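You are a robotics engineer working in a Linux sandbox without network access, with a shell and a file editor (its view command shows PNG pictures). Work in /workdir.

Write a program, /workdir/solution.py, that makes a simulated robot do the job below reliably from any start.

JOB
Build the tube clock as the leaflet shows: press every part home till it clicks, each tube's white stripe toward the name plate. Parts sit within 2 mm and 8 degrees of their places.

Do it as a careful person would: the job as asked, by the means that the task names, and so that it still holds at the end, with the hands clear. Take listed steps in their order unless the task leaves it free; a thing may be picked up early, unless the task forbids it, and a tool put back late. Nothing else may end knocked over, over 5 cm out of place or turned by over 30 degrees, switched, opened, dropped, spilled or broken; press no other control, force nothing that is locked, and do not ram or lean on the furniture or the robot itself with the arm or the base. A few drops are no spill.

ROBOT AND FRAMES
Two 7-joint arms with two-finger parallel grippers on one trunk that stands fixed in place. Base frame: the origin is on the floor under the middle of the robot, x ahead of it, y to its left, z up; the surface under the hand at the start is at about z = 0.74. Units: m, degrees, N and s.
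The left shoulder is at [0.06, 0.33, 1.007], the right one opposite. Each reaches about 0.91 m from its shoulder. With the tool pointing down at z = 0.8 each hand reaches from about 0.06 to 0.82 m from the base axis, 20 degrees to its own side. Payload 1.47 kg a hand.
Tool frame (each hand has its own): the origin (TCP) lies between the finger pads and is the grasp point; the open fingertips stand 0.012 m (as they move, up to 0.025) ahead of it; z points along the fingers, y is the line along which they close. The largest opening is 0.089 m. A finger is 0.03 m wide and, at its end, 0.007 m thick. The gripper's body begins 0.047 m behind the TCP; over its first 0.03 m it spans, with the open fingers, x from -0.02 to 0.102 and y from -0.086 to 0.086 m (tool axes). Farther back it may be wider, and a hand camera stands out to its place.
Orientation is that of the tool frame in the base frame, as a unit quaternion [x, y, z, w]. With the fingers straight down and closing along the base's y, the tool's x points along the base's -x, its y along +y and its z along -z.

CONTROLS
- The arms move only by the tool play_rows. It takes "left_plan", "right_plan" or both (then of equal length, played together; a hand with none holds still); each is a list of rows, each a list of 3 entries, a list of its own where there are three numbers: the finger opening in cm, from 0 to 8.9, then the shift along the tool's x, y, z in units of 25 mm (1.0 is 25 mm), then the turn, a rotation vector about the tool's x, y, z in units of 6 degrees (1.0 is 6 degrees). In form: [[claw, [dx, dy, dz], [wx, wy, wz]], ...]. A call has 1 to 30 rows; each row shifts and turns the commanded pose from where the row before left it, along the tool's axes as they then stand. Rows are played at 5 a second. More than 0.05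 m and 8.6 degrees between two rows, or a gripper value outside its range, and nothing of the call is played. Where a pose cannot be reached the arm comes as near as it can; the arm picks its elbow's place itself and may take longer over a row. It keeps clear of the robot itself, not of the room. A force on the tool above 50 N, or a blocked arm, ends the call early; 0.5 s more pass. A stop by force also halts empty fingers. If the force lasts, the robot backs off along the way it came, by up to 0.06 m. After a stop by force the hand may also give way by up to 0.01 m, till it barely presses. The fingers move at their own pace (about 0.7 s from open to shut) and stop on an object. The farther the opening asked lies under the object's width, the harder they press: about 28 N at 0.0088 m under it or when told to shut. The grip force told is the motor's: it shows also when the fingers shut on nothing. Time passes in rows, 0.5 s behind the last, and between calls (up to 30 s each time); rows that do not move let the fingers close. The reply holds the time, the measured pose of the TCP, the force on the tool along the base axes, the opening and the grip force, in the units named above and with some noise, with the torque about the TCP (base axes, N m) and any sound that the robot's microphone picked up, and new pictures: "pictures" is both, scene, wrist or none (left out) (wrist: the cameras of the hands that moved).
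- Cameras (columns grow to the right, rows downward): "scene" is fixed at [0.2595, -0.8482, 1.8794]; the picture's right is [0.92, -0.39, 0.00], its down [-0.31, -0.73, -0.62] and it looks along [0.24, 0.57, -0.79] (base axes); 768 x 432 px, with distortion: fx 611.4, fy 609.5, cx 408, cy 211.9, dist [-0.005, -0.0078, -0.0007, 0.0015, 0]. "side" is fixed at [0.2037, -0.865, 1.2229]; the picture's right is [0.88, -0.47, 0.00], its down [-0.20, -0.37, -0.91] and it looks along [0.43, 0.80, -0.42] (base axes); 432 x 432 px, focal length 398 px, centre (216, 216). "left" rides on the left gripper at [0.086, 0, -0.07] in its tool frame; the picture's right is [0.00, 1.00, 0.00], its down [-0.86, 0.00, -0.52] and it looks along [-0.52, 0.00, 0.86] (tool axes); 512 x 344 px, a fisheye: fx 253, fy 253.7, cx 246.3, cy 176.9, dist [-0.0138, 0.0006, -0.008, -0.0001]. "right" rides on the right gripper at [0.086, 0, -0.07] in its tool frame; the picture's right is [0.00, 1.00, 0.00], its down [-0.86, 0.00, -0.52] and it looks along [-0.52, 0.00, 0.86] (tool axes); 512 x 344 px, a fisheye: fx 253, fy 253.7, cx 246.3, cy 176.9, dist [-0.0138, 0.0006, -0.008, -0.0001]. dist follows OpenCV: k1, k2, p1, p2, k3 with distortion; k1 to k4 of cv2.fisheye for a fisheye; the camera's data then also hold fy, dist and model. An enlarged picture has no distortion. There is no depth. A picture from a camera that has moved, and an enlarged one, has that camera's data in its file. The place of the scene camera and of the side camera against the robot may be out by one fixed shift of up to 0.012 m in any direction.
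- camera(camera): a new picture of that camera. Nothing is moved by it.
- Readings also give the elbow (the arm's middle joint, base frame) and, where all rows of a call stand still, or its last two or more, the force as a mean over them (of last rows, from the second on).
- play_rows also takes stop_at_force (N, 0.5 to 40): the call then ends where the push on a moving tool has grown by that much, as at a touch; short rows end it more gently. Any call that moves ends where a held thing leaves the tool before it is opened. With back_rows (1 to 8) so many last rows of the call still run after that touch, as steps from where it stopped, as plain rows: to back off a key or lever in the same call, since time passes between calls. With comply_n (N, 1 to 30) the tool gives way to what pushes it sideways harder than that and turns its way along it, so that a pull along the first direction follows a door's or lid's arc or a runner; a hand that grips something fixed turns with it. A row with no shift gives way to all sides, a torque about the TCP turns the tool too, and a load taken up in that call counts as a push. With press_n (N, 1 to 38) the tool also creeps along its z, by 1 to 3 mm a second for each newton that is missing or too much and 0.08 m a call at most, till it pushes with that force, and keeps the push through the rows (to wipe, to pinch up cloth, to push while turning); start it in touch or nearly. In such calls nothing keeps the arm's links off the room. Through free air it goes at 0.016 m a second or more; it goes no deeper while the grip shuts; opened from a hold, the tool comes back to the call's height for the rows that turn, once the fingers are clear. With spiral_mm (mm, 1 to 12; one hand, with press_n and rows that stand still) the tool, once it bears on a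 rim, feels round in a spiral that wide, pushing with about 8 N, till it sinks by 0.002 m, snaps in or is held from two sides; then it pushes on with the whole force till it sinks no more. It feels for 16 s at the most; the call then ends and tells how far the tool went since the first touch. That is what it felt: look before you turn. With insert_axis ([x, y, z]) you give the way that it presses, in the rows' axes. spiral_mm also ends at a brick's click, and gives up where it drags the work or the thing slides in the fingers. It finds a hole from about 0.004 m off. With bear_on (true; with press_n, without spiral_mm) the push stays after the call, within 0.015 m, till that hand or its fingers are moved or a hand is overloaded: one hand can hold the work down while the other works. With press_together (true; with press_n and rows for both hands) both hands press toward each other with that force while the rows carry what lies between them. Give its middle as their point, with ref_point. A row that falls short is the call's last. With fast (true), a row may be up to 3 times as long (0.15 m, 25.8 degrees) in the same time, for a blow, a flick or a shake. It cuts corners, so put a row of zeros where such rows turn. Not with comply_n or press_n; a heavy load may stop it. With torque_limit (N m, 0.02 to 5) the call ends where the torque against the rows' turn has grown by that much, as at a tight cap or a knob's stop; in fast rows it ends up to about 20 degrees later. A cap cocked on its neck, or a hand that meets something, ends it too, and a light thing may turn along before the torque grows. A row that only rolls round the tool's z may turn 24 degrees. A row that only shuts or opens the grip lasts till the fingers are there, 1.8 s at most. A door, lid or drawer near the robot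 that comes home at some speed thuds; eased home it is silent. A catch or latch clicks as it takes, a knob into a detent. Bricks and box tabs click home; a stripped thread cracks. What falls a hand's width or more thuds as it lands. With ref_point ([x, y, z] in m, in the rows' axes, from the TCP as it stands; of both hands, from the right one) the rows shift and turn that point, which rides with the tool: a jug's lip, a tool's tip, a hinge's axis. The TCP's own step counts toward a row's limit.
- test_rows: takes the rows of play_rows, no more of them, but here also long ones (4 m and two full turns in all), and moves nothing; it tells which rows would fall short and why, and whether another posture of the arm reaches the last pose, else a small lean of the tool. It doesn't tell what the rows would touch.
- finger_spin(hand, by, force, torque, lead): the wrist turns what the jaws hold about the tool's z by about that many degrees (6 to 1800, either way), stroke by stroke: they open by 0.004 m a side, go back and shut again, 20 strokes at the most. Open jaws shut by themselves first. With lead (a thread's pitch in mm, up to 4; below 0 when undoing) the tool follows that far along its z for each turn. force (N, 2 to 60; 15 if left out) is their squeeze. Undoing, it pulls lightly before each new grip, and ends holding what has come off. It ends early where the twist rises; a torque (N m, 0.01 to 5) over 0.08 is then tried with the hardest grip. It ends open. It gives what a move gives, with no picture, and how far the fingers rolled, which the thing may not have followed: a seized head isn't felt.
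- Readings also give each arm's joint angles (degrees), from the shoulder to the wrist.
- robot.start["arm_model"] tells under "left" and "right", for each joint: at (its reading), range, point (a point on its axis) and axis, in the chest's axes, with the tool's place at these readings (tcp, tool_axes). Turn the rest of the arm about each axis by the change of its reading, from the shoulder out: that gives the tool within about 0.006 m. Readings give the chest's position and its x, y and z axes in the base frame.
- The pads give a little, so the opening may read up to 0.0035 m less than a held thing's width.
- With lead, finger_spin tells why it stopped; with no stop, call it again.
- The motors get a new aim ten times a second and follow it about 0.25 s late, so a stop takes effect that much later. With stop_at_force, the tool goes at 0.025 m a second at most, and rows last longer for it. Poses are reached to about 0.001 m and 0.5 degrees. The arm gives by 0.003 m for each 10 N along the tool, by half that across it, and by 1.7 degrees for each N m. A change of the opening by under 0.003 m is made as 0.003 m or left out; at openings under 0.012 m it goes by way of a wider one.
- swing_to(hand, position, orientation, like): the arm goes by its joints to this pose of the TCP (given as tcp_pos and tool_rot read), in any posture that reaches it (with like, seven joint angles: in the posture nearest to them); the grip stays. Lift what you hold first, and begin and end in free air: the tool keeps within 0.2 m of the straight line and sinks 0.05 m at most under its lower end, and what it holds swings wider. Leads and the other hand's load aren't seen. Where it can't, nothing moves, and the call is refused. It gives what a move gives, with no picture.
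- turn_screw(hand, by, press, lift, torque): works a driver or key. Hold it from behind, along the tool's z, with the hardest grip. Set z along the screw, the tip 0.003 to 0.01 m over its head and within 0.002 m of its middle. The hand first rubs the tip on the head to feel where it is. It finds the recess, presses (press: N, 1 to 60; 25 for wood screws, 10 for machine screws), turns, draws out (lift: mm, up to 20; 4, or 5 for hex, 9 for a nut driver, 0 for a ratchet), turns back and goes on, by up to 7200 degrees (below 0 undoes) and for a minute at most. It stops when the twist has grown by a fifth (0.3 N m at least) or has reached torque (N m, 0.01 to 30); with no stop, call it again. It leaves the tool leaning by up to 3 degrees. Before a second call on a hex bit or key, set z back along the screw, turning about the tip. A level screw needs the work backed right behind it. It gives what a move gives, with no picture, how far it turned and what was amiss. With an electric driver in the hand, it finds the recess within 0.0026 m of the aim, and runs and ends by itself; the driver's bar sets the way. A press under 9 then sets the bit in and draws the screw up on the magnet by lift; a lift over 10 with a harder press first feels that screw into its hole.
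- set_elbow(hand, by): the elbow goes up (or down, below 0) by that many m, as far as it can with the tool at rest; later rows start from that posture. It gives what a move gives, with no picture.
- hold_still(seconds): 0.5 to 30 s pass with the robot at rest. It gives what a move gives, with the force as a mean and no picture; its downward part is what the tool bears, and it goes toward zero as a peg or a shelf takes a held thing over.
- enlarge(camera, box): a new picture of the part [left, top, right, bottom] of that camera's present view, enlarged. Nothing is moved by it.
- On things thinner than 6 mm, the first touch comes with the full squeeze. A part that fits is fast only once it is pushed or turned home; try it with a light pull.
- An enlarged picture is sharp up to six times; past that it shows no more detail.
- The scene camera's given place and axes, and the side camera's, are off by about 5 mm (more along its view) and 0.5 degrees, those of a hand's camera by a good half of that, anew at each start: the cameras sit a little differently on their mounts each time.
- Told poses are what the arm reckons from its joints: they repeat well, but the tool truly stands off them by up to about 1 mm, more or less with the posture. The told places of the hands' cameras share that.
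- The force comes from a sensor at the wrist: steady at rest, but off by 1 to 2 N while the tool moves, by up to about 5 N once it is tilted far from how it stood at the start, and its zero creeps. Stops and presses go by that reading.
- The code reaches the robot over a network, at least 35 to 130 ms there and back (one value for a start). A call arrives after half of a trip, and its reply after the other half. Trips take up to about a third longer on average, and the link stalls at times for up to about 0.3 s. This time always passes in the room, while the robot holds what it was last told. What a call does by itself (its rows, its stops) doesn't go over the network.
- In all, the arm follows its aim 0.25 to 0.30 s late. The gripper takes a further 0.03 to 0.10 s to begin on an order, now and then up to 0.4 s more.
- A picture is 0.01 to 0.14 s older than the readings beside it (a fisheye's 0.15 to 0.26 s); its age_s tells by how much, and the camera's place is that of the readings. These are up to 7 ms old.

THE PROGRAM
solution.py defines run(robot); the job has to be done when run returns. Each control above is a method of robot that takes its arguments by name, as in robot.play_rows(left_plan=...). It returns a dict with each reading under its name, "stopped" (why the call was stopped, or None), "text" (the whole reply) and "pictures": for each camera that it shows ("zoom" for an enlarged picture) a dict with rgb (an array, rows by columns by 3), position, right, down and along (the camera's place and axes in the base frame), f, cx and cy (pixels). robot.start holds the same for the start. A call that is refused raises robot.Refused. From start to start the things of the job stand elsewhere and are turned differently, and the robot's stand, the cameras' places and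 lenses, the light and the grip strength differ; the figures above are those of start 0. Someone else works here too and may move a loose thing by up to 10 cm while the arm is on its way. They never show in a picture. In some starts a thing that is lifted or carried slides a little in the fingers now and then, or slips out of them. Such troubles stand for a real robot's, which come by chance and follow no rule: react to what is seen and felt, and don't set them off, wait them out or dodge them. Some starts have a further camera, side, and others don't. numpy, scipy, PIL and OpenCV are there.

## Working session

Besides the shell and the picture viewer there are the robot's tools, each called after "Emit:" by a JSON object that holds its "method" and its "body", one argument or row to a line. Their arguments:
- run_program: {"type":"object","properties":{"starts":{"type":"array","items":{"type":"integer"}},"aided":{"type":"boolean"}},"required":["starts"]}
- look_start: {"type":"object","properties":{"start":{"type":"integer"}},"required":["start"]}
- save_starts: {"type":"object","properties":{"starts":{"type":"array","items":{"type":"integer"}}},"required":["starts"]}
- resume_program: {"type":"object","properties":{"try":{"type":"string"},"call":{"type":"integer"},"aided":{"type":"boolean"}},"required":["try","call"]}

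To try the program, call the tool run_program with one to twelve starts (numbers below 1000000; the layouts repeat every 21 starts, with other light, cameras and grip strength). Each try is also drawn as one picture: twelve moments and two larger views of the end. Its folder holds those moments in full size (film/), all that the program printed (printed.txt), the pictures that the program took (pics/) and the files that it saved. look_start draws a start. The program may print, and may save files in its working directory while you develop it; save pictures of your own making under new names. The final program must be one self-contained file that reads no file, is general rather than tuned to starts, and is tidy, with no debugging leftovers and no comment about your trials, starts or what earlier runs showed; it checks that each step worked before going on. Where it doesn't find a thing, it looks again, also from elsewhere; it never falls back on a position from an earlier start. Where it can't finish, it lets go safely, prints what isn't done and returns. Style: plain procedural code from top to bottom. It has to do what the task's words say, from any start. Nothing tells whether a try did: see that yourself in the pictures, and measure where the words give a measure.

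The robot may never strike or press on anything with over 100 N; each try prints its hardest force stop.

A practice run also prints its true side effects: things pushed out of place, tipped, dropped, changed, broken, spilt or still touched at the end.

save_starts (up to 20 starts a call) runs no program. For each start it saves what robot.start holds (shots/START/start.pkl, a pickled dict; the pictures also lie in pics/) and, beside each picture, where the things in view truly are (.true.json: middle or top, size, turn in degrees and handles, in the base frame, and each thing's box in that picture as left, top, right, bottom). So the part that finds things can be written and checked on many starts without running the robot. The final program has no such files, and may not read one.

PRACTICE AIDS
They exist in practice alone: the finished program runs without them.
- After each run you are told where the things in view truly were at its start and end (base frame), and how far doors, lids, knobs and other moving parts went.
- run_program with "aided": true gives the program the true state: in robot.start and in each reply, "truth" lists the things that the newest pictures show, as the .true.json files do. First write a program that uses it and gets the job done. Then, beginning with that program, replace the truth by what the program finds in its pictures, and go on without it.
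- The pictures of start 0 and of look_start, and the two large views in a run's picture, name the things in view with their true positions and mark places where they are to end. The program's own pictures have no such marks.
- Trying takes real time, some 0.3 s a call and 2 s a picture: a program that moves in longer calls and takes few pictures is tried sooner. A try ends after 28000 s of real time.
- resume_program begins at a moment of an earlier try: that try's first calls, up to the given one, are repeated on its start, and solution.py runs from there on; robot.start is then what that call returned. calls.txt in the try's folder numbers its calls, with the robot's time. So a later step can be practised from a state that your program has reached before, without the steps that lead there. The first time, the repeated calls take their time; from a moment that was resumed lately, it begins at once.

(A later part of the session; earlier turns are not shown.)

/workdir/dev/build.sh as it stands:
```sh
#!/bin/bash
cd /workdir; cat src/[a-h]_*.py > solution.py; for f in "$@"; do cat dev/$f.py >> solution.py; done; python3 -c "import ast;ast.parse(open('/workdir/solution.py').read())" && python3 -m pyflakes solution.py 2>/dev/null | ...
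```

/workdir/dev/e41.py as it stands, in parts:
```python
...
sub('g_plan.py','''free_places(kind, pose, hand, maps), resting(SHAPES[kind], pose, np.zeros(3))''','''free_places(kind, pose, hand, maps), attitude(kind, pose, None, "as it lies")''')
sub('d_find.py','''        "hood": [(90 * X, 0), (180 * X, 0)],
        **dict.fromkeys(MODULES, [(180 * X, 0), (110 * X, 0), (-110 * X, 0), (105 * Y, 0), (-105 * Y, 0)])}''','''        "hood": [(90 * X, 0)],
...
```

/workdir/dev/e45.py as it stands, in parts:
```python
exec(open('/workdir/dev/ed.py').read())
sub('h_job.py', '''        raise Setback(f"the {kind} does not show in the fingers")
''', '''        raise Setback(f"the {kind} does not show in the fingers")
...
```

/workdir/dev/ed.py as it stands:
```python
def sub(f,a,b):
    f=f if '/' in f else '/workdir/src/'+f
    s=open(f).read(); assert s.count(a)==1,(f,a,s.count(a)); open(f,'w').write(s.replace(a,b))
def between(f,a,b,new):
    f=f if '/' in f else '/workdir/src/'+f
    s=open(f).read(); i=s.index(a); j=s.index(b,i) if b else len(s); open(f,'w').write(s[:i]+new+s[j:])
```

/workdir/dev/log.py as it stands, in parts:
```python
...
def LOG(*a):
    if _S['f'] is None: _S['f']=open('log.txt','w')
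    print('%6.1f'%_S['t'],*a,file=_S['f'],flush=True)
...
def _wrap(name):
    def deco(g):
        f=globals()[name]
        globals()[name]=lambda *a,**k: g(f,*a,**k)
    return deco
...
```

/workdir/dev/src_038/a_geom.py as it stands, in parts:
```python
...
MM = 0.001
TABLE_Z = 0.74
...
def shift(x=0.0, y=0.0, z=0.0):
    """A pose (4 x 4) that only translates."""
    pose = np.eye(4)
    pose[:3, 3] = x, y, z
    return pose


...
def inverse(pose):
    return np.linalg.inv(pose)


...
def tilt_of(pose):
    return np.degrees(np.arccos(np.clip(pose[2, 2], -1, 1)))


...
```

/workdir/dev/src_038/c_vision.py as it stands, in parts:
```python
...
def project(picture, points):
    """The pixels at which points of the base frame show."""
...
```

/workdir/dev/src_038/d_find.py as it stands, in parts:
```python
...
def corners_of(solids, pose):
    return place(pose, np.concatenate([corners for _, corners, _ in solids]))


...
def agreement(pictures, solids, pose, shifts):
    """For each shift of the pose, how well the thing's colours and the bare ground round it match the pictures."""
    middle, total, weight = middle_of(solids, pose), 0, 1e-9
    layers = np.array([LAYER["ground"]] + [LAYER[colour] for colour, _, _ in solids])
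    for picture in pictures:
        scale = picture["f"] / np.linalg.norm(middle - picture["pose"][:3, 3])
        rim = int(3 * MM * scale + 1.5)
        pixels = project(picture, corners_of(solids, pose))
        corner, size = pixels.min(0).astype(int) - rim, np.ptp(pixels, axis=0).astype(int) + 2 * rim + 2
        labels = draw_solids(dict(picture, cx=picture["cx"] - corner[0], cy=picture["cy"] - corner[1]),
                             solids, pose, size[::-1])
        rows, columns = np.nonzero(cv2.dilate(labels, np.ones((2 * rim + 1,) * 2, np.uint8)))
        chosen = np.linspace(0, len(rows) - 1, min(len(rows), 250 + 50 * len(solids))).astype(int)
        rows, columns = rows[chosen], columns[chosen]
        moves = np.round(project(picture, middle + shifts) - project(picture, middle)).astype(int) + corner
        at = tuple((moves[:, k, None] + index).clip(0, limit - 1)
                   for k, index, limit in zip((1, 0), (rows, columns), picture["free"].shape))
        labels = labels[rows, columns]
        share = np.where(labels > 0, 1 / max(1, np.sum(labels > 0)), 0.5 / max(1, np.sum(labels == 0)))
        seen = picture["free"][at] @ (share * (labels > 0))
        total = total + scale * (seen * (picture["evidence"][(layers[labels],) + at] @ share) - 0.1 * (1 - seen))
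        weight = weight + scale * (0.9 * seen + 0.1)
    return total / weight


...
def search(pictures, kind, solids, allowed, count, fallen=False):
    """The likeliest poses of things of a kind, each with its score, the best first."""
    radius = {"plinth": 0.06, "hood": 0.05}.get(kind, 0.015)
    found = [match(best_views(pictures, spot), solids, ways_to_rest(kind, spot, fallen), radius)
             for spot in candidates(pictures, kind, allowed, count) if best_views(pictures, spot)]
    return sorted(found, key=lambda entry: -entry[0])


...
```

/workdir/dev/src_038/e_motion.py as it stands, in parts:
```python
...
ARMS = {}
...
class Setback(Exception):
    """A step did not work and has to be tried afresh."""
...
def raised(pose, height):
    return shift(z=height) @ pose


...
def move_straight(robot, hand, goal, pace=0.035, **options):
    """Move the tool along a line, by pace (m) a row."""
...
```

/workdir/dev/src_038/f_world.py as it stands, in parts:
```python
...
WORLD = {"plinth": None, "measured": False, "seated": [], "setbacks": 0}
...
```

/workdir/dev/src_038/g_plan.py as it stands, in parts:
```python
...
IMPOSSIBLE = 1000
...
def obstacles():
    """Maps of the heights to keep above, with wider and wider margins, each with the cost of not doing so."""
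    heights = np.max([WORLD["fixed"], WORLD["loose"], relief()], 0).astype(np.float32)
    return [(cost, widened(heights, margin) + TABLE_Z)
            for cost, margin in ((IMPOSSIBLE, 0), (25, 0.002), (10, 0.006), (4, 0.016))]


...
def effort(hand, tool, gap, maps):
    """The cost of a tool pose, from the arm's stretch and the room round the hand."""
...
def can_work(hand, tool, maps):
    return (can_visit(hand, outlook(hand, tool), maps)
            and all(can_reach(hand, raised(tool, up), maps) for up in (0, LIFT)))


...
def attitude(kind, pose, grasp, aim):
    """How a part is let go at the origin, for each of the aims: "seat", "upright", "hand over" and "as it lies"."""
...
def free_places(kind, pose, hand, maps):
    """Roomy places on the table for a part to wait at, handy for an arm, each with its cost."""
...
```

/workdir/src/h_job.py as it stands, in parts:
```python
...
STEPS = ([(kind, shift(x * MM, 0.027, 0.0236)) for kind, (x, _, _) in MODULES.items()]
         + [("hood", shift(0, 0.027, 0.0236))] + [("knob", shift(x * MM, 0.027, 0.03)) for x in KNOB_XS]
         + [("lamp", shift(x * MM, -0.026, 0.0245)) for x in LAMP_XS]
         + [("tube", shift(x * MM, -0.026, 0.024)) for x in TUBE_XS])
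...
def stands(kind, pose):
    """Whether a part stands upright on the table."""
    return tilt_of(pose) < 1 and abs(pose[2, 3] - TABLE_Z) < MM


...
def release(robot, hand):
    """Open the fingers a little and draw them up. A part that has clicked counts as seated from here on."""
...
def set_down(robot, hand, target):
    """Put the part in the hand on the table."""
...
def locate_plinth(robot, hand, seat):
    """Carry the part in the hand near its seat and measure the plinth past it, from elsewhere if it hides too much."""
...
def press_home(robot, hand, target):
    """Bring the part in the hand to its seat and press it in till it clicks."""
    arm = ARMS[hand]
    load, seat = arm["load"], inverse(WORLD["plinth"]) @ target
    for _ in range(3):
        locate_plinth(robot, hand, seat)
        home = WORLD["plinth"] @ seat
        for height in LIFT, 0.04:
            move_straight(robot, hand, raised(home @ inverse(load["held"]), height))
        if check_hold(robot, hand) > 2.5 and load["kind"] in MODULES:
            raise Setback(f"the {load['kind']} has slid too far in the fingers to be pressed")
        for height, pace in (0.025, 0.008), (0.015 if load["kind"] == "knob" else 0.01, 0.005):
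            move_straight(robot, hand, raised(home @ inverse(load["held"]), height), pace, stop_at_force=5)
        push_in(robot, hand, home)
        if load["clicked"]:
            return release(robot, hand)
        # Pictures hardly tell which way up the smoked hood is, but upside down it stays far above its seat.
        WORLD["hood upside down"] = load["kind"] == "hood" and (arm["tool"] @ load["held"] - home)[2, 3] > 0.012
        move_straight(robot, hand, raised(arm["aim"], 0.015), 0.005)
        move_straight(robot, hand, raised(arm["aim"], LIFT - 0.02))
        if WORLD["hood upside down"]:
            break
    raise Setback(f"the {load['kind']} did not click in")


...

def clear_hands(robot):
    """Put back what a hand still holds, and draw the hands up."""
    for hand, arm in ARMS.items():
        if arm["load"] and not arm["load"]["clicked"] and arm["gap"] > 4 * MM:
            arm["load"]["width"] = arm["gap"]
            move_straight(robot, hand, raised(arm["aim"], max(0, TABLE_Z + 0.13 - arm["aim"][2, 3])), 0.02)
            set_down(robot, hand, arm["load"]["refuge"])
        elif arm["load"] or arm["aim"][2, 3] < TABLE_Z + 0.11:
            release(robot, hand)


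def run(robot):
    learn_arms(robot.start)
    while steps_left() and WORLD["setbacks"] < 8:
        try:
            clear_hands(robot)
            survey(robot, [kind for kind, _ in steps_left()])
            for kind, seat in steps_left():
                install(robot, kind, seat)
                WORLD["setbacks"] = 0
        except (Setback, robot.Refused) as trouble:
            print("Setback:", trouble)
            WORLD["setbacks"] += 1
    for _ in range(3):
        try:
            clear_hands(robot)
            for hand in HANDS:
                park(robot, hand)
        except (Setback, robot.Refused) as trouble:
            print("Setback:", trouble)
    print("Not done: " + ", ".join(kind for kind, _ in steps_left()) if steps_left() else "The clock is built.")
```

```bash
cd /workdir; cat > dev/w3.py <<'E'
import glob,re,collections
S=collections.defaultdict(list)
for f in sorted(glob.glob('/workdir/runs/0[34]*/log.txt')):
    r=f.split('/')[3]
    if int(r[:3])<30: continue
    slant=None; att=0; slide=''
    for l in open(f):
        m=re.search(r'PLAN (\w+) (\w+) slant (\d+) w(\d+) seat grasp \[(.*?)\]',l)
        if m: slant=int(m[3]); att=0; g=m[5]; w=m[4]
        m=re.search(r'(SLIDE|hold) (\w+) #\d+ \S+ \[(.*?)\]',l)
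        if m: slide=[float(v) for v in m[3].split()]
        m=re.search(r'PUSH (\w+) (.*)',l)
        if m and slant is not None:
            att+=1; ok='snap' in l
            S[m[1],slant,att].append(ok)
            if not ok or att>1: print(r,m[1],'slant',slant,'att',att,'ok' if ok else 'FAIL',slide,re.sub(r'\(.*?\)','',m[2])[:90])
for k in sorted(S): print(k,sum(S[k]),len(S[k]))
E
python3 dev/w3.py
```

```text
030_start59 hood slant 0 att 1 FAIL [0.0, -0.0, -1.3, 0.0, 0.0, -0.2] r  8:-0.7 20:-1.4 26:-1.5 w9:-1.6 32:-1.8 2:-1.4
030_start59 hood slant 0 att 2 FAIL [0.0, 0.2, -1.0, -0.0, 0.1, -0.3] r  8:3.5 w9:2.1 20:1.9 26:1.7 w9:1.9 32:1.7 2:2.2
030_start59 hood slant 0 att 3 FAIL [0.0, 0.4, -9.0, -0.0, 0.1, -0.6] r  8:-2.2 20:-5.6 26:-5.6 w9:-5.7 32:-6.1 2:-5.8
032_start12 hood slant 0 att 1 FAIL [-0.1, -0.2, -0.6, -0.0, -0.1, -0.1] r  8:18.3 w9:18.4 w9:18.4 2:19.1
032_start13 buzzer slant 0 att 1 FAIL [-0.2, 0.1, -0.5, -0.3, -0.0, 1.2] r  8:6.8 16:6.6 w16:6.3 w16:5.8 2:6.0
032_start13 buzzer slant 0 att 2 ok [-0.2, 0.0, -0.1, -0.1, -0.3, 1.1] r  8:5.9 16:5.9 w16:5.3 w16:3.0 20:-0.3snap 2:-0.1
032_start3 hood slant 5 att 1 FAIL [0.1, -0.4, -0.5, 0.0, -0.1, -0.0] l  8:18.4 w9:18.4 w9:18.1 2:18.5
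032_start71 hood slant 0 att 1 FAIL [-0.0, 0.2, -0.6, 0.0, -0.1, -0.0] l  8:18.5 w9:18.1 w9:18.2 2:18.8
032_start72 hood slant 0 att 1 FAIL [-0.1, -0.1, -0.2, 0.0, 0.2, -0.0] l  8:18.6 w9:18.2 w9:18.0 2:19.9
032_start73 timer slant 0 att 1 FAIL [0.0, -0.0, 0.2, -0.0, 0.5, -0.0] l  8:7.1 16:6.9 w16:6.6 w16:6.1 2:6.8
032_start73 timer slant 0 att 2 ok [0.1, -0.3, -1.8, 0.2, -2.8, 8.3] l  8:5.1 16:-0.1snap 2:0.1
032_start73 hood slant 0 att 1 FAIL [-0.1, -0.0, 0.1, -0.0, 0.3, 0.2] r  8:18.4 w9:18.2 w9:18.1 2:18.4
034_start100 logic slant 5 att 1 FAIL [-0.0, -0.1, 0.1, -0.1, -0.3, 0.0] l  8:6.3 16:6.2 w16:5.2 w16:4.7 2:5.7
034_start100 logic slant 5 att 2 ok [-0.2, 0.2, 0.0, -0.1, -0.2, -0.0] l  8:5.4 16:5.0 w16:-0.6snap 2:-0.6
034_start104 buzzer slant 0 att 1 FAIL [0.4, -0.1, -0.1, -0.2, 0.0, 0.0] l  8:6.2 16:6.2 w16:6.1 w16:6.0 2:5.8
034_start104 buzzer slant 0 att 2 FAIL [0.4, -0.2, 0.2, -0.1, -0.5, -0.0] l  8:6.1 16:6.0 w16:6.0 w16:6.0 2:5.2
034_start104 buzzer slant 0 att 3 ok [0.3, 0.0, 0.0, -0.1, -0.4, 0.1] l  8:5.8 16:4.9 w16:-0.7snap 2:-0.6
034_start92 tube slant 0 att 1 FAIL [0.2, -0.0, 0.4, -0.1, 0.5, 0.1] l  8:3.9 w9:3.9 y8:3.9 y8:3.8 y8:3.8 y8:3.8 y8:3.8 y8:3.8 y8:3.7 y8:4.0 y8:4.0 y8:3.8 y8:3
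034_start92 tube slant 0 att 2 ok [-0.1, -0.2, -2.0, -0.6, -1.2, -0.1] l  8:6.2 w9:1.5 20:0.5snap 2:0.5
034_start95 timer slant 0 att 1 FAIL [-0.1, 0.0, -0.2, 0.1, -0.1, -0.0] r  8:5.8 16:5.7 w16:5.5 w16:5.1 2:4.9
034_start95 timer slant 0 att 2 ok [-0.6, 0.2, 0.3, 0.3, -1.9, 0.8] r  8:4.6 16:-0.7snap 2:-0.7
035_start110 logic slant 0 att 1 FAIL [-0.0, -0.2, -0.7, -0.1, 1.3, -0.1] l  8:7.5 16:7.5 w16:7.4 w16:7.3 2:7.5
035_start110 logic slant 0 att 2 ok [-0.2, -0.0, -1.0, -0.2, 1.6, -0.2] l  8:6.2 16:5.4 w16:0.1snap 2:0.5
035_start112 power slant 0 att 1 FAIL [-0.4, 0.3, -0.1, 0.1, 0.4, 0.3] r  8:6.2 16:6.0 w16:5.7 w16:5.4 2:5.2
035_start112 power slant 0 att 2 ok [-0.3, 0.1, 0.2, 0.5, -1.6, 0.4] r  8:4.8 16:4.5 w16:-0.4snap 2:-0.3
035_start115 lamp slant 5 att 1 FAIL [0.4, -0.4, 2.4, -1.2, 5.2, -0.2] r  8:8.3 w9:8.3 w9:8.2 2:8.4
035_start115 lamp slant 5 att 2 FAIL [-1.1, -1.5, 8.6, -0.2, 16.4, -0.5] r  8:6.0 w9:6.0 w9:5.9 2:6.0
035_start115 lamp slant 5 att 3 FAIL [-0.4, -1.4, 3.2, 0.2, 5.4, -0.4] r  8:9.0 w9:9.1 w9:9.0 2:8.8
035_start92 timer slant 0 att 1 FAIL [0.3, 0.1, 0.4, 0.0, 0.3, 0.1] l  8:5.8 16:5.6 w16:5.5 w16:5.3 2:5.7
035_start92 timer slant 0 att 2 ok [0.0, 0.1, 0.3, 0.1, 0.6, -0.5] l  8:5.2 16:5.1 w16:5.0 w16:-0.0snap 2:-0.1
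036_start116 timer slant 0 att 1 FAIL [0.3, -0.3, -2.1, 0.5, -1.4, 7.2] r  8:5.5 16:3.9 w16:3.7 w16:3.6 2:5.0
036_start116 timer slant 0 att 2 ok [0.2, -0.3, -1.9, 0.7, -8.7, 7.5] r  8:5.7 16:5.2 w16:-0.1snap 2:0.1
036_start124 knob slant 10 att 1 FAIL [-0.7, 0.0, -0.5, 0.2, 0.3, -0.0] r  8:10.3 w9:10.3 w9:10.1 2:10.3
036_start124 knob slant 10 att 2 ok [-0.7, -0.1, -0.8, 0.2, -2.0, -0.1] r  8:4.5 w9:0.8 20:-0.8snap 2:-0.9
036_start125 timer slant 0 att 1 FAIL [0.5, -0.0, 0.2, 0.1, -0.1, 0.0] l  8:5.7 16:5.6 w16:5.4 w16:5.3 2:5.3
036_start125 timer slant 0 att 2 ok [-0.1, -0.1, -0.1, 0.0, -2.3, 0.0] l  8:5.1 16:4.8 w16:-0.4snap 2:-0.3
037_start121 lamp slant 0 att 1 FAIL [-0.4, 0.2, -0.7, 0.4, -0.5, -0.1] l  8:6.2 w9:6.2 w9:6.3 2:6.3
037_start121 lamp slant 0 att 2 ok [-0.3, -0.1, -0.5, 0.7, 0.1, -0.1] l  8:0.4 20:-0.6snap 2:-0.6
037_start130 power slant 0 att 1 FAIL [-0.3, 0.1, 0.4, -0.0, 0.2, -0.0] r  8:6.2 16:6.2 w16:6.1 w16:6.1 2:6.3
037_start130 power slant 0 att 2 ok [-0.5, 0.0, 0.3, -0.0, 0.7, 0.1] r  8:5.9 16:5.0 w16:-0.1snap 2:-0.0
037_start131 timer slant 0 att 1 FAIL [-0.4, -0.2, 0.4, -0.1, 0.2, -0.1] l  8:6.2 16:6.1 w16:5.9 w16:6.0 2:5.9
037_start131 timer slant 0 att 2 ok [-0.2, 0.1, 0.7, -0.0, 2.2, -0.1] l  8:5.6 16:4.9 w16:-0.6snap 2:-0.4
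041_start149 logic slant 10 att 1 FAIL [-0.0, -0.1, 0.0, -0.1, 0.2, -0.0] l  8:5.7 16:5.6 w16:5.2 w16:1.6 20:1.6 26:1.4 w16:1.3 32:1.0 2:0.9
041_start149 logic slant 10 att 2 FAIL [-1.2, 0.1, 1.1, -0.3, -9.6, -0.4] l  8:5.8 16:4.0 w16:3.9 w16:3.9 2:4.0
041_start149 logic slant 10 att 3 FAIL [-1.7, -0.1, 1.7, -0.3, -13.0, -0.3] l  8:5.4 16:5.2 w16:5.2 w16:5.1 2:6.5
041_start154 timer slant 0 att 1 FAIL [0.2, -0.0, -0.1, -0.1, 0.4, 0.1] l  8:5.7 16:5.3 w16:5.4 w16:5.3 2:5.9
041_start154 timer slant 0 att 2 ok [-0.0, -0.1, 0.1, -0.2, 0.2, -0.3] l  8:5.6 16:5.3 w16:5.1 w16:2.9 20:2.8 26:-0.3snap 2:-0.2
('buzzer', 0, 1) 64 66
('buzzer', 0, 2) 1 2
('buzzer', 0, 3) 1 1
('buzzer', 5, 1) 6 6
('buzzer', 10, 1) 7 7
('hood', 0, 1) 77 82
('hood', 0, 2) 0 1
('hood', 0, 3) 0 1
('hood', 5, 1) 2 3
('knob', 0, 1) 65 65
('knob', 5, 1) 48 48
('knob', 10, 1) 22 23
('knob', 10, 2) 1 1
('knob', 15, 1) 8 8
('knob', 20, 1) 16 16
('lamp', 0, 1) 76 77
('lamp', 0, 2) 1 1
('lamp', 1, 1) 1 1
('lamp', 5, 1) 26 27
('lamp', 5, 2) 0 1
('lamp', 5, 3) 0 1
('lamp', 10, 1) 12 12
('lamp', 15, 1) 9 9
('lamp', 20, 1) 11 11
('lamp', 25, 1) 5 5
('lamp', 30, 1) 4 4
('lamp', 40, 1) 1 1
('lamp', 55, 1) 6 6
('logic', 0, 1) 57 58
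('logic', 0, 2) 1 1
('logic', 5, 1) 15 16
('logic', 5, 2) 1 1
('logic', 10, 1) 7 8
('logic', 10, 2) 0 1
('logic', 10, 3) 0 1
('power', 0, 1) 70 72
('power', 0, 2) 2 2
('power', 5, 1) 3 3
('power', 10, 1) 6 6
('timer', 0, 1) 72 79
('timer', 0, 2) 7 7
('timer', 10, 1) 3 3
('tube', 0, 1) 339 340
('tube', 0, 2) 1 1
('tube', 5, 1) 80 80
('tube', 10, 1) 18 18
('tube', 15, 1) 3 3
('tube', 20, 1) 5 5
```

```bash
cd /workdir; cat > dev/e46.py <<'E'
exec(open('/workdir/dev/ed.py').read())
sub('d_find.py','''        pixels = project(picture, corners_of(solids, pose))
        corner, size''','''        pixels = project(picture, corners_of(solids, pose)).clip(-400, 900)
        corner, size''')
between('h_job.py','def clear_hands(robot):','def run(robot):','''def put_back(robot, hand):
    """Put the part in the hand where it was or on a free place; if that fails twice, lower it where it is."""
    arm, maps = ARMS[hand], obstacles()
    load = arm["load"]
    load.update(width=arm["gap"], tries=load.get("tries", 0) + 1)
    kind, refuge, grasp = load["kind"], load["refuge"], inverse(load["held"])
    lying = attitude(kind, refuge, None, "as it lies")
    places = [(0, refuge)] + [(cost, at @ lying) for cost, at in free_places(kind, refuge, hand, maps)]
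    places.sort(key=lambda entry: entry[0] + effort(hand, entry[1] @ grasp, arm["gap"] + 0.007, maps))
    usable = list(islice((at for _, at in places if can_work(hand, at @ grasp, maps)), 2))
    if load["tries"] > len(usable):
        move_straight(robot, hand, raised(arm["aim"], TABLE_Z - arm["aim"][2, 3]), 0.005, stop_at_force=3)
        return release(robot, hand)
    move_straight(robot, hand, raised(arm["aim"], max(0, TABLE_Z + 0.13 - arm["aim"][2, 3])), 0.02)
    set_down(robot, hand, usable[load["tries"] - 1])


def clear_hands(robot):
    """Put back what a hand still holds, and draw the hands up."""
    for hand, arm in ARMS.items():
        if arm["load"] and not arm["load"]["clicked"] and arm["gap"] > 4 * MM:
            put_back(robot, hand)
        elif arm["load"] or arm["aim"][2, 3] < TABLE_Z + 0.11:
            release(robot, hand)


''')
sub('h_job.py','''    for _ in range(3):
        try:
            clear_hands(robot)''','''    for _ in range(4):
        try:
            clear_hands(robot)''')
E
python3 dev/e46.py; cat dev/drop.py; cat dev/skip.py; awk 'length>120' src/*.py
```

```text
_D={'done':set(),'rng':None}
STEPS[:]=STEPS[:8]+STEPS[9:10]
MODES=['plinth','plinth','plinth','rack']
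def _truth(robot,kind,near=None):
    T=robot.camera(camera='scene').get('truth') or []
    return ['(%.3f,%.3f z%.0f t%.0f y%.0f)'%(*t['centre'][:2],1000*(t['foot_top_z'][0]-TABLE_Z),t['tilt'],t['yaw']) for t in T if KIND.get(t['name'])==kind and (kind not in ROUND or t['tilt']>3 or kind=='knob')]
@_wrap('set_down')
def _(f,robot,hand,target):
    k=ARMS[hand]['load']['kind']; f(robot,hand,target); LOG('  TRUE after set_down',*_truth(robot,k))
@_wrap('press_home')
def _(f,robot,hand,target):
    n=len(WORLD['seated']); A=ARMS[hand]; kind=A['load']['kind']
    if n in _D['done']: return f(robot,hand,target)
    _D['done'].add(n)
    rng=_D['rng']=_D['rng'] or np.random.default_rng(int(abs(robot.start['left_tcp_pos'][0]+robot.start['pictures']['scene']['f'])*1e4))
    mode=rng.choice(MODES)
    maps=obstacles()
    for _ in range(200):
        if mode in('table','low'):
            pl=free_places('hood' if kind=='hood' else 'tube',shift(0.6,0.3*SIDE[hand],0.74),hand,maps); p=pl[12*rng.integers(min(2,len(pl)//12))][1][:3,3]
            out=heading(p-A['points'][0])
            goal=shift(*p[:2],0.89 if kind!='hood' else 0.9)@tool_down(out,rng.uniform(70,105))@spin(Z,rng.choice([0,90,-90,150,-150]) if kind!='hood' else rng.choice([90,-90]))
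            if mode=='low': goal=shift(*p[:2],0.81)@tool_down(out,25)
        else:
            if mode=='plinth': p=place(WORLD['plinth'],[rng.uniform(-0.12,0.12),rng.uniform(-0.05,0.05),0])
            else: c=GRID[(np.abs(WORLD['fixed']-0.015)<1e-4)&WORK_AREA&(GRID[...,0]<0.8)]; p=c[rng.integers(len(c))]
            goal=shift(*p[:2],0.87+0.03*(kind=='tube'))@tool_down(heading(p-A['points'][0])+rng.uniform(-90,90),rng.uniform(0,8))
        if joints_for(hand,goal) is not None and joints_for(hand,overhead(hand,goal)) is not None: break
    else: LOG('no drop pose'); return f(robot,hand,target)
    travel(robot,hand,goal); A['load']=None; set_opening(robot,hand,0.06); robot.hold_still(seconds=2)
    move_straight(robot,hand,raised(A['aim'],0.08)); robot.hold_still(seconds=2)
    LOG('DROP',kind,mode,p[:2],*_truth(robot,kind))
    raise Setback('dropped on purpose')

@_wrap('find_part')
def _(f,robot,kind):
    if kind in ROUND and len(WORLD['seated']) in _D['done']:
        T=[t for t in robot.camera(camera='scene').get('truth') or [] if KIND.get(t['name'])==kind]
        T0=[t for t in robot.start['truth'] if KIND.get(t['name'])==kind]
        still=[t for t in T if any(np.hypot(*(np.array(t['centre'])-u['centre'])[:2])<0.005 for u in T0)]
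        F=WORLD['finds'][kind]; F[:]=[e for e in F if all(np.hypot(*(middle_of(SHAPES[kind],e[1])-t['centre'])[:2])>0.015 for t in still)]
    return f(robot,kind)
@_wrap('hand_over')
def _(f,robot,move):
    r=f(robot,move); LOG('  PLAN handed over gap %.1f'%(1000*ARMS[r['hand']]['gap'])); return r


_S['skip']=1
```

```bash
cd /workdir; cat > dev/trip.py <<'E'


_R={'done':set(),'rng':np.random.default_rng(),'hood':0}
STEPS[:]=STEPS[:6]+STEPS[7:8]+STEPS[9:10]
@_wrap('set_down')
def _(f,robot,hand,target):
    if ARMS[hand]['load'].get('fail'): raise Setback('set_down fails on purpose')
    LOG('  SETDOWN',target[:3,3],'tilt %.0f'%tilt_of(target)); f(robot,hand,target)
@_wrap('press_home')
def _(f,robot,hand,target):
    n=len(WORLD['seated']); A=ARMS[hand]
    if n in _R['done'] or _R['rng'].random()<0.3: return f(robot,hand,target)
    _R['done'].add(n); mode=_R['rng'].choice(['plain','far','far','stuck'])
    if mode!='stuck': locate_plinth(robot,hand,inverse(WORLD['plinth'])@target)
    LOG('!!!!! TRIP',mode,A['load']['refuge'][:3,3])
    if mode=='far': A['load']['refuge']=shift(0.5)@A['load']['refuge']
    if mode=='stuck': A['load']['fail']=1
    raise Setback('tripped on purpose')
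@_wrap('take_hold')
def _(f,robot,move,pose):
    if move['kind']=='hood' and _R['hood']<2 and stands('hood',pose):
        _R['hood']+=1; d=shift(*pose[:3,0]*_R['rng'].choice([-1,1])*_R['rng'].uniform(0.045,0.075))
        if effort(move['hand'],d@ARMS[move['hand']]['aim'],0.052,obstacles())<IMPOSSIBLE:
            LOG('!!!!! hood shifted',d[:3,3]); move_straight(robot,move['hand'],d@ARMS[move['hand']]['aim'],0.01,stop_at_force=4); pose=d@pose
    return f(robot,move,pose)
E
dev/build.sh log judge trip
```

```text
1731 solution.py
```

Emit:
{"method": "run_program", "body": {
  "starts": [149,161,162,163,164,165],
  "aided": true
}}

```text
start 149: the program ran to its end; ended at 1620 s after 980 calls; force stops 0; side effects: none; picture: runs/042_start149/film.png
truly, at the start (base frame, m): clock plinth middle [0.589, 0.02, 0.76], turned -90.0 degrees; logic module middle [0.74, 0.01, 0.748], turned -53.0 degrees; timer module middle [0.698, 0.17, 0.748], turned -158.0 degrees; power module middle [0.791, 0.119, 0.75], turned -92.0 degrees; buzzer module middle [0.748, 0.231, 0.749], turned -156.0 degrees; smoked hood middle [0.485, -0.424, 0.753], turned -164.0 degrees; brass knob middle [0.617, 0.222, 0.748], turned 59.0 degrees; brass knob middle [0.747, 0.159, 0.748], turned 86.0 degrees; dot lamp middle [0.453, 0.217, 0.762], turned -75.0 degrees; dot lamp middle [0.698, -0.081, 0.762], turned 13.0 degrees; glow tube middle [0.635, 0.43, 0.771], turned 142.0 degrees; glow tube middle [0.715, 0.097, 0.771], turned -167.0 degrees; glow tube middle [0.473, -0.015, 0.771], turned -140.0 degrees; glow tube middle [0.76, -0.263, 0.771], turned -102.0 degrees; glow tube middle [0.741, -0.142, 0.771], turned -52.0 degrees; glow tube middle [0.579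, -0.18, 0.771], turned 101.0 degrees
truly, at the end (base frame, m): clock plinth middle [0.589, 0.02, 0.76], turned -90.0 degrees; logic module middle [0.615, 0.074, 0.772], turned -90.0 degrees; timer module middle [0.614, 0.03, 0.772], turned -90.0 degrees; power module middle [0.615, -0.01, 0.773], turned -89.0 degrees; buzzer module middle [0.615, -0.046, 0.772], turned -90.0 degrees; smoked hood middle [0.615, 0.02, 0.777], turned 90.0 degrees; brass knob middle [0.617, 0.222, 0.748], turned 59.0 degrees; brass knob middle [0.615, 0.128, 0.777], turned -149.0 degrees; dot lamp middle [0.453, 0.217, 0.762], turned -75.0 degrees; dot lamp middle [0.562, 0.063, 0.786], turned 121.0 degrees; glow tube middle [0.562, 0.121, 0.795], turned -90.0 degrees; glow tube middle [0.715, 0.097, 0.771], turned -167.0 degrees; glow tube middle [0.473, -0.015, 0.771], turned -140.0 degrees; glow tube middle [0.76, -0.263, 0.771], turned -102.0 degrees; glow tube middle [0.741, -0.142, 0.771], turned -52.0 degrees; glow tube middle [0.579, -0.18, 0.771], turned 101.0 degrees
Setback: tripped on purpose
Setback: tripped on purpose
Setback: tripped on purpose
Setback: the hood has moved
Setback: the hood has moved
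Setback: tripped on purpose
Setback: tripped on purpose
The clock is built.

start 161: the program ran to its end; ended at 1384 s after 879 calls; force stops 0; side effects: none; picture: runs/042_start161/film.png
truly, at the start (base frame, m): clock plinth middle [0.458, -0.03, 0.76], turned 177.0 degrees; logic module middle [0.566, 0.361, 0.748], turned 164.0 degrees; timer module middle [0.804, 0.257, 0.748], turned -97.0 degrees; power module middle [0.531, 0.118, 0.75], turned -168.0 degrees; buzzer module middle [0.571, 0.275, 0.749], turned 174.0 degrees; smoked hood middle [0.553, -0.253, 0.753], turned -92.0 degrees; brass knob middle [0.644, 0.034, 0.748], turned 5.0 degrees; brass knob middle [0.465, -0.347, 0.748], turned 131.0 degrees; dot lamp middle [0.621, 0.388, 0.762], turned -50.0 degrees; dot lamp middle [0.775, -0.099, 0.762], turned -135.0 degrees; glow tube middle [0.67, 0.367, 0.771], turned 31.0 degrees; glow tube middle [0.741, 0.166, 0.771], turned 148.0 degrees; glow tube middle [0.618, 0.076, 0.771], turned -80.0 degrees; glow tube middle [0.727, -0.411, 0.771], turned -19.0 degrees; glow tube middle [0.553, -0.409, 0.771], turned 98.0 degrees; glow tube middle [0.385, -0.192, 0.771], turned -13.0 degrees
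truly, at the end (base frame, m): clock plinth middle [0.454, -0.034, 0.76], turned 175.0 degrees; logic module middle [0.506, -0.064, 0.772], turned 175.0 degrees; timer module middle [0.462, -0.061, 0.772], turned 176.0 degrees; power module middle [0.422, -0.057, 0.773], turned 175.0 degrees; buzzer module middle [0.386, -0.054, 0.772], turned 176.0 degrees; smoked hood middle [0.452, -0.06, 0.777], turned -5.0 degrees; brass knob middle [0.56, -0.069, 0.777], turned -151.0 degrees; brass knob middle [0.465, -0.347, 0.748], turned 131.0 degrees; dot lamp middle [0.621, 0.388, 0.762], turned -50.0 degrees; dot lamp middle [0.499, -0.011, 0.786], turned -55.0 degrees; glow tube middle [0.561, 0.326, 0.771], turned -30.0 degrees; glow tube middle [0.741, 0.166, 0.771], turned 148.0 degrees; glow tube middle [0.618, 0.076, 0.771], turned -80.0 degrees; glow tube middle [0.557, -0.016, 0.795], turned 175.0 degrees; glow tube middle [0.553, -0.409, 0.771], turned 98.0 degrees; glow tube middle [0.385, -0.192, 0.771], turned -13.0 degrees
Setback: the hood did not click in
Setback: the hood slipped
Setback: the hood slipped
Setback: the hood has moved
Setback: tripped on purpose
Setback: tripped on purpose
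The clock is built.

start 162: the program ran to its end; ended at 2416 s after 1436 calls; force stops 0; side effects: none; picture: runs/042_start162/film.png
truly, at the start (base frame, m): clock plinth middle [0.455, -0.088, 0.76], turned -178.0 degrees; logic module middle [0.72, -0.033, 0.748], turned 10.0 degrees; timer module middle [0.517, 0.024, 0.748], turned -36.0 degrees; power module middle [0.448, 0.121, 0.75], turned -178.0 degrees; buzzer module middle [0.763, 0.331, 0.749], turned 131.0 degrees; smoked hood middle [0.442, -0.348, 0.753], turned -36.0 degrees; brass knob middle [0.835, -0.317, 0.748], turned 32.0 degrees; brass knob middle [0.652, -0.075, 0.748], turned -2.0 degrees; dot lamp middle [0.686, 0.222, 0.745], turned 78.0 degrees; dot lamp middle [0.724, -0.279, 0.762], turned 163.0 degrees; glow tube middle [0.465, 0.274, 0.771], turned -163.0 degrees; glow tube middle [0.509, 0.411, 0.771], turned -34.0 degrees; glow tube middle [0.694, 0.069, 0.771], turned 140.0 degrees; glow tube middle [0.809, -0.395, 0.771], turned -8.0 degrees; glow tube middle [0.624, -0.212, 0.771], turned -51.0 degrees; glow tube middle [0.543, -0.213, 0.771], turned 170.0 degrees
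truly, at the end (base frame, m): clock plinth middle [0.454, -0.089, 0.76], turned -178.0 degrees; logic module middle [0.509, -0.113, 0.772], turned -177.0 degrees; timer module middle [0.465, -0.114, 0.772], turned -178.0 degrees; power module middle [0.425, -0.116, 0.773], turned -179.0 degrees; buzzer module middle [0.389, -0.117, 0.772], turned -177.0 degrees; smoked hood middle [0.455, -0.115, 0.777], turned 2.0 degrees; brass knob middle [0.835, -0.317, 0.748], turned 32.0 degrees; brass knob middle [0.563, -0.111, 0.777], turned 75.0 degrees; dot lamp middle [0.496, -0.06, 0.786], turned -136.0 degrees; dot lamp middle [0.724, -0.279, 0.762], turned 163.0 degrees; glow tube middle [0.465, 0.274, 0.771], turned -163.0 degrees; glow tube middle [0.509, 0.411, 0.771], turned -34.0 degrees; glow tube middle [0.554, -0.058, 0.795], turned -178.0 degrees; glow tube middle [0.809, -0.395, 0.771], turned -8.0 degrees; glow tube middle [0.624, -0.212, 0.771], turned -51.0 degrees; glow tube middle [0.543, -0.212, 0.771], turned 170.0 degrees
Setback: tripped on purpose
Setback: set_down fails on purpose
Setback: set_down fails on purpose
Setback: tripped on purpose
Setback: set_down fails on purpose
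Setback: set_down fails on purpose
Setback: tripped on purpose
Setback: set_down fails on purpose
Setback: set_down fails on purpose
Setback: tripped on purpose
Setback: tripped on purpose
Setback: the hood did not click in
Setback: the hood did not click in
Setback: tripped on purpose
Setback: tripped on purpose
Setback: set_down fails on purpose
Setback: set_down fails on purpose
Setback: tripped on purpose
The clock is built.

start 163: the program ran to its end; ended at 2059 s after 1227 calls; force stops 0; side effects: none; picture: runs/042_start163/film.png
truly, at the start (base frame, m): clock plinth middle [0.476, -0.107, 0.76], turned 74.0 degrees; logic module middle [0.788, 0.249, 0.748], turned -28.0 degrees; timer module middle [0.424, 0.225, 0.748], turned -88.0 degrees; power module middle [0.645, 0.027, 0.75], turned 158.0 degrees; buzzer module middle [0.398, 0.097, 0.749], turned -10.0 degrees; smoked hood middle [0.578, -0.381, 0.753], turned -91.0 degrees; brass knob middle [0.647, -0.048, 0.748], turned -143.0 degrees; brass knob middle [0.395, -0.28, 0.748], turned 177.0 degrees; dot lamp middle [0.558, 0.059, 0.762], turned 9.0 degrees; dot lamp middle [0.499, -0.469, 0.762], turned -165.0 degrees; glow tube middle [0.592, 0.317, 0.771], turned -115.0 degrees; glow tube middle [0.617, -0.099, 0.771], turned -143.0 degrees; glow tube middle [0.736, -0.135, 0.771], turned -119.0 degrees; glow tube middle [0.775, -0.412, 0.771], turned 56.0 degrees; glow tube middle [0.634, -0.572, 0.771], turned 19.0 degrees; glow tube middle [0.831, -0.318, 0.771], turned 142.0 degrees
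truly, at the end (base frame, m): clock plinth middle [0.475, -0.107, 0.76], turned 73.0 degrees; logic module middle [0.434, -0.151, 0.772], turned 73.0 degrees; timer module middle [0.447, -0.109, 0.772], turned 74.0 degrees; power module middle [0.459, -0.071, 0.773], turned 73.0 degrees; buzzer module middle [0.469, -0.036, 0.772], turned 73.0 degrees; smoked hood middle [0.45, -0.099, 0.777], turned -107.0 degrees; brass knob middle [0.419, -0.203, 0.777], turned -118.0 degrees; brass knob middle [0.565, -0.301, 0.748], turned -32.0 degrees; dot lamp middle [0.488, -0.156, 0.786], turned -67.0 degrees; dot lamp middle [0.499, -0.469, 0.762], turned -165.0 degrees; glow tube middle [0.592, 0.317, 0.771], turned -115.0 degrees; glow tube middle [0.617, -0.099, 0.771], turned -143.0 degrees; glow tube middle [0.736, -0.135, 0.771], turned -119.0 degrees; glow tube middle [0.562, -0.405, 0.771], turned 120.0 degrees; glow tube middle [0.472, -0.211, 0.795], turned 73.0 degrees; glow tube middle [0.831, -0.318, 0.771], turned 142.0 degrees
Setback: tripped on purpose
Setback: set_down fails on purpose
Setback: set_down fails on purpose
Setback: tripped on purpose
Setback: set_down fails on purpose
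Setback: set_down fails on purpose
Setback: tripped on purpose
Setback: tripped on purpose
Setback: the hood has moved
Setback: the hood has moved
Setback: tripped on purpose
Setback: tripped on purpose
Setback: tripped on purpose
Setback: tripped on purpose
The clock is built.

start 164: the program ran to its end; ended at 1963 s after 1210 calls; force stops 0; side effects: none; picture: runs/042_start164/film.png
truly, at the start (base frame, m): clock plinth middle [0.589, -0.08, 0.76], turned -90.0 degrees; logic module middle [0.435, 0.318, 0.748], turned 125.0 degrees; timer module middle [0.864, 0.172, 0.748], turned 39.0 degrees; power module middle [0.549, 0.16, 0.75], turned -176.0 degrees; buzzer module middle [0.517, 0.099, 0.749], turned 23.0 degrees; smoked hood middle [0.47, -0.411, 0.753], turned 13.0 degrees; brass knob middle [0.432, -0.179, 0.748], turned 14.0 degrees; brass knob middle [0.694, -0.206, 0.748], turned -146.0 degrees; dot lamp middle [0.763, 0.184, 0.762], turned -61.0 degrees; dot lamp middle [0.778, -0.008, 0.762], turned -178.0 degrees; glow tube middle [0.688, 0.056, 0.771], turned 12.0 degrees; glow tube middle [0.663, 0.325, 0.771], turned 12.0 degrees; glow tube middle [0.566, 0.358, 0.771], turned -136.0 degrees; glow tube middle [0.6, -0.402, 0.771], turned -120.0 degrees; glow tube middle [0.48, -0.106, 0.771], turned -8.0 degrees; glow tube middle [0.5, -0.196, 0.771], turned 107.0 degrees
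truly, at the end (base frame, m): clock plinth middle [0.589, -0.08, 0.76], turned -90.0 degrees; logic module middle [0.615, -0.026, 0.772], turned -90.0 degrees; timer module middle [0.615, -0.07, 0.772], turned -90.0 degrees; power module middle [0.615, -0.11, 0.773], turned -90.0 degrees; buzzer module middle [0.615, -0.146, 0.772], turned -91.0 degrees; smoked hood middle [0.615, -0.08, 0.777], turned 90.0 degrees; brass knob middle [0.566, 0.133, 0.748], turned 164.0 degrees; brass knob middle [0.615, 0.028, 0.777], turned 124.0 degrees; dot lamp middle [0.562, -0.037, 0.786], turned 97.0 degrees; dot lamp middle [0.778, -0.008, 0.762], turned -178.0 degrees; glow tube middle [0.688, 0.056, 0.771], turned 12.0 degrees; glow tube middle [0.562, 0.021, 0.795], turned -90.0 degrees; glow tube middle [0.566, 0.358, 0.771], turned -136.0 degrees; glow tube middle [0.6, -0.402, 0.771], turned -120.0 degrees; glow tube middle [0.48, -0.106, 0.771], turned -8.0 degrees; glow tube middle [0.5, -0.196, 0.771], turned 107.0 degrees
Setback: tripped on purpose
Setback: tripped on purpose
Setback: set_down fails on purpose
Setback: set_down fails on purpose
Setback: the fingers did not get the power
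Setback: tripped on purpose
Setback: set_down fails on purpose
Setback: set_down fails on purpose
Setback: the hood has moved
Setback: tripped on purpose
Setback: tripped on purpose
Setback: tripped on purpose
Setback: set_down fails on purpose
Setback: set_down fails on purpose
Setback: tripped on purpose
The clock is built.

start 165: the program ran to its end; ended at 2489 s after 1489 calls; force stops 0; side effects: none; picture: runs/042_start165/film.png
truly, at the start (base frame, m): clock plinth middle [0.513, -0.033, 0.76], turned 74.0 degrees; logic module middle [0.547, 0.351, 0.748], turned 15.0 degrees; timer module middle [0.585, 0.177, 0.748], turned 133.0 degrees; power module middle [0.663, -0.062, 0.75], turned 101.0 degrees; buzzer module middle [0.539, 0.215, 0.749], turned 91.0 degrees; smoked hood middle [0.496, -0.419, 0.753], turned 84.0 degrees; brass knob middle [0.729, 0.315, 0.748], turned -5.0 degrees; brass knob middle [0.62, -0.221, 0.748], turned 153.0 degrees; dot lamp middle [0.767, 0.157, 0.762], turned -63.0 degrees; dot lamp middle [0.67, -0.414, 0.764], turned 14.0 degrees; glow tube middle [0.633, 0.397, 0.771], turned -107.0 degrees; glow tube middle [0.43, 0.202, 0.771], turned 1.0 degrees; glow tube middle [0.639, 0.033, 0.771], turned 69.0 degrees; glow tube middle [0.751, -0.328, 0.771], turned 175.0 degrees; glow tube middle [0.703, 0.023, 0.771], turned 24.0 degrees; glow tube middle [0.716, -0.173, 0.771], turned -40.0 degrees
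truly, at the end (base frame, m): clock plinth middle [0.512, -0.034, 0.76], turned 74.0 degrees; logic module middle [0.472, -0.079, 0.772], turned 74.0 degrees; timer module middle [0.484, -0.036, 0.772], turned 74.0 degrees; power module middle [0.495, 0.002, 0.773], turned 74.0 degrees; buzzer module middle [0.505, 0.037, 0.772], turned 74.0 degrees; smoked hood middle [0.487, -0.027, 0.777], turned -106.0 degrees; brass knob middle [0.458, -0.13, 0.777], turned -1.0 degrees; brass knob middle [0.62, -0.221, 0.748], turned 153.0 degrees; dot lamp middle [0.526, -0.082, 0.786], turned 124.0 degrees; dot lamp middle [0.67, -0.414, 0.764], turned 14.0 degrees; glow tube middle [0.633, 0.397, 0.771], turned -107.0 degrees; glow tube middle [0.43, 0.202, 0.771], turned 1.0 degrees; glow tube middle [0.51, -0.138, 0.795], turned 77.0 degrees; glow tube middle [0.751, -0.328, 0.771], turned 175.0 degrees; glow tube middle [0.703, 0.023, 0.771], turned 24.0 degrees; glow tube middle [0.716, -0.173, 0.771], turned -40.0 degrees
Setback: the fingers did not get the timer
Setback: tripped on purpose
Setback: tripped on purpose
Setback: tripped on purpose
Setback: set_down fails on purpose
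Setback: set_down fails on purpose
Setback: tripped on purpose
Setback: set_down fails on purpose
Setback: set_down fails on purpose
Setback: tripped on purpose
Setback: the hood did not click in
Setback: the hood did not click in
Setback: the hood slipped
Setback: the hood did not click in
Setback: tripped on purpose
Setback: tripped on purpose
The clock is built.
```

```bash
cd /workdir; for r in runs/042*; do echo "## $r"; grep -h "hood shifted\|hood has moved\|PUSH hood\|hood slipped\|PLAN hood\|REFUSED\|fell short" $r/log.txt | sed -E 's/\([-0-9.,]*\)//g; s/ +/ /g' | cut -c1-250; done
```

```text
## runs/042_start149
 939.3 PLAN hood right slant 0 w40 seat grasp [ 0. 0. 28.89] 0.2s
 950.5 !!!!! hood shifted [0.06 0.02 0. ]
 956.3 !!!!! Setback('the hood has moved')
1023.0 PLAN hood right slant 0 w40 seat grasp [ 0. 0. 28.89] 0.2s
1037.7 !!!!! hood shifted [0.06 0.02 0. ]
1043.6 !!!!! Setback('the hood has moved')
1119.0 PLAN hood right slant 0 w40 seat grasp [ 0. 0. 28.89] 0.2s
1241.8 PLAN hood right slant 5 w40 upright [ 0.46 -0.2 ] tilt 0 grasp [-7.76 0. 29.62] 0.3s
1298.7 PLAN hood left slant 0 w40 seat grasp [ 0. 0. 28.89] 0.2s
1343.7 PUSH hood l 8:1.0 20:0.8 26:-0.2snap 2:-0.2
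## runs/042_start161
 388.9 PLAN hood right slant 0 w40 seat grasp [ 0. 0. 28.89] 0.2s
 402.4 !!!!! hood shifted [-0. -0.07 0. ]
 436.5 PUSH hood r 8:-1.3 20:-1.3 26:-1.3 w9:-1.1 32:-1.3 2:-1.1
 461.6 PUSH hood r 8:-0.1 20:-0.1 26:-0.1 w9:-0.2 32:-0.6 2:-0.6
 486.5 PUSH hood r 8:-0.9 20:-0.9 26:-0.8 w9:-0.6 32:-1.0 2:-0.7
 570.0 PLAN hood right slant 9 w40 upright [ 0.46 -0.53] tilt 0 grasp [-6.36 0. 30.73] 0.4s
 587.9 !!!!! Setback('the hood slipped')
 588.8 !!!!! in clear_hands Setback('the hood slipped')
 704.6 PLAN hood right slant 7 w40 upright [ 0.46 -0.53] tilt 0 grasp [ 7.76 0. 29.62] 0.3s
 757.4 PLAN hood right slant 0 w40 seat grasp [-0. -0. 28.89] 0.2s
 771.0 !!!!! hood shifted [-0.07 -0. -0. ]
 776.5 !!!!! Setback('the hood has moved')
 844.8 PLAN hood right slant 0 w40 upright [ 0.46 -0.53] tilt 0 grasp [-0. -0. 28.89] 0.2s
 889.2 PLAN hood right slant 0 w40 seat grasp [-0. -0. 28.89] 0.2s
1002.7 PLAN hood right slant 0 w40 upright [ 0.62 -0.54] tilt 0 grasp [-0. -0. 28.89] 0.2s
1051.7 PLAN hood right slant 0 w40 seat grasp [-0. -0. 28.89] 0.2s
1096.3 PUSH hood r 8:1.2 20:1.0 26:-0.1snap 2:0.0
## runs/042_start162
1119.6 PLAN hood right slant 0 w40 seat grasp [ 0. 0. 28.89] 0.2s
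1133.5 !!!!! hood shifted [ 0.06 -0.04 0. ]
1278.8 PLAN hood right slant 0 w40 seat grasp [ 0. 0. 28.89] 0.2s
1292.5 !!!!! hood shifted [ 0.05 -0.04 0. ]
1326.5 PUSH hood r 8:16.7 w9:16.5 w9:16.4 2:17.0
1424.0 PLAN hood right slant 0 w40 hand over [0.46 0.11] tilt 0 grasp [-50. -0. 0.11] 0.7s
1506.4 PLAN hood left slant 0 w40 seat grasp [-0. -0. 28.89] 0.2s
1550.7 PUSH hood l 8:18.2 w9:18.0 w9:18.2 2:18.7
1648.1 PLAN hood left slant 10 w40 hand over [0.46 0.12] tilt 0 grasp [56.28 0. -2.23] 0.5s
1735.4 PLAN hood right slant 5 w40 seat grasp [ 7.76 0. 29.62] 0.2s
1783.3 PUSH hood r 8:0.8 20:-0.7 26:-1.8snap 2:-1.8
## runs/042_start163
1037.9 PLAN hood right slant 0 w40 seat grasp [ 0. 0. 28.89] 0.2s
1050.6 !!!!! hood shifted [0. 0.06 0. ]
1056.2 !!!!! Setback('the hood has moved')
1125.1 PLAN hood right slant 0 w40 seat grasp [ 0. 0. 28.89] 0.2s
1138.1 !!!!! hood shifted [0. 0.05 0. ]
1143.6 !!!!! Setback('the hood has moved')
1217.6 PLAN hood right slant 0 w40 seat grasp [ 0. 0. 28.89] 0.1s
1338.2 PLAN hood right slant 5 w40 upright [ 0.48 -0.63] tilt 0 grasp [ 7.76 -0. 29.62] 0.2s
1392.8 PLAN hood right slant 5 w40 seat grasp [ 7.76 0. 29.62] 0.2s
1442.2 PUSH hood r 8:1.1 20:-0.5 26:-1.8snap 2:-1.8
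## runs/042_start164
1072.8 PLAN hood right slant 0 w40 seat grasp [ 0. 0. 28.89] 0.2s
1083.5 !!!!! hood shifted [ 0.06 0.01 -0. ]
1089.3 !!!!! Setback('the hood has moved')
1157.7 PLAN hood right slant 0 w40 seat grasp [ 0. 0. 28.89] 0.2s
1171.7 !!!!! hood shifted [-0.06 -0.01 -0. ]
1329.8 PLAN hood right slant 5 w40 seat grasp [-7.76 -0. 29.62] 0.2s
1371.8 PUSH hood r 8:3.5 w9:-0.8 20:-0.9 26:-1.8snap 2:-1.8
## runs/042_start165
1140.3 PLAN hood right slant 0 w40 seat grasp [ 0. 0. 28.89] 0.2s
1152.4 !!!!! hood shifted [-0.01 -0.07 0. ]
1256.6 PLAN hood right slant 0 w40 seat grasp [ 0. 0. 28.89] 0.2s
1274.2 !!!!! hood shifted [ 0.07 -0.01 -0. ]
1308.3 PUSH hood r 8:15.9 w9:15.9 w9:15.9 2:16.1
1402.5 PLAN hood right slant 5 w40 hand over [ 0.46 -0.27] tilt 0 grasp [-39.26 0. -0.88] 1.1s
1492.8 PLAN hood right slant 0 w40 seat grasp [-0. -0. 28.89] 0.2s
1533.5 PUSH hood r 8:18.4 w9:18.4 w9:18.3 2:18.8
1628.0 PLAN hood left slant 0 w40 hand over [ 0.46 -0.3 ] tilt 0 grasp [50. -0. 0.11] 0.9s
1652.8 !!!!! Setback('the hood slipped')
1724.7 PLAN hood right slant 10 w40 upright [ 0.46 -0.3 ] tilt 0 grasp [-6.36 0. 30.73] 0.4s
1770.8 PLAN hood right slant 5 w40 seat grasp [-7.76 0. 29.62] 0.2s
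1812.7 PUSH hood r 8:14.0 w9:14.0 w9:14.2 2:14.6
1901.1 PLAN hood left slant 15 w40 hand over [ 0.49 -0.45] tilt 0 grasp [-45.16 -0. -2.71] 1.0s
1927.5 REFUSED hood left it found no way there; nothing moved to [0.48, 0.009, 1.056] [0.466, -0.466, 0.531, 0.531] like [-0.0, 9.0, 11.0, 131.0, 102.0, 87.0, -140.0] from [0.376, -0.227, 0.95] [66.0, 29.0, -1.0, 83.0, -15.0, 62.0, 71.0]
1994.2 PLAN hood right slant 0 w40 seat grasp [ 0. 0. 28.89] 0.2s
2030.9 PUSH hood r 8:0.9 20:0.7 26:-0.3snap 2:-0.2
```

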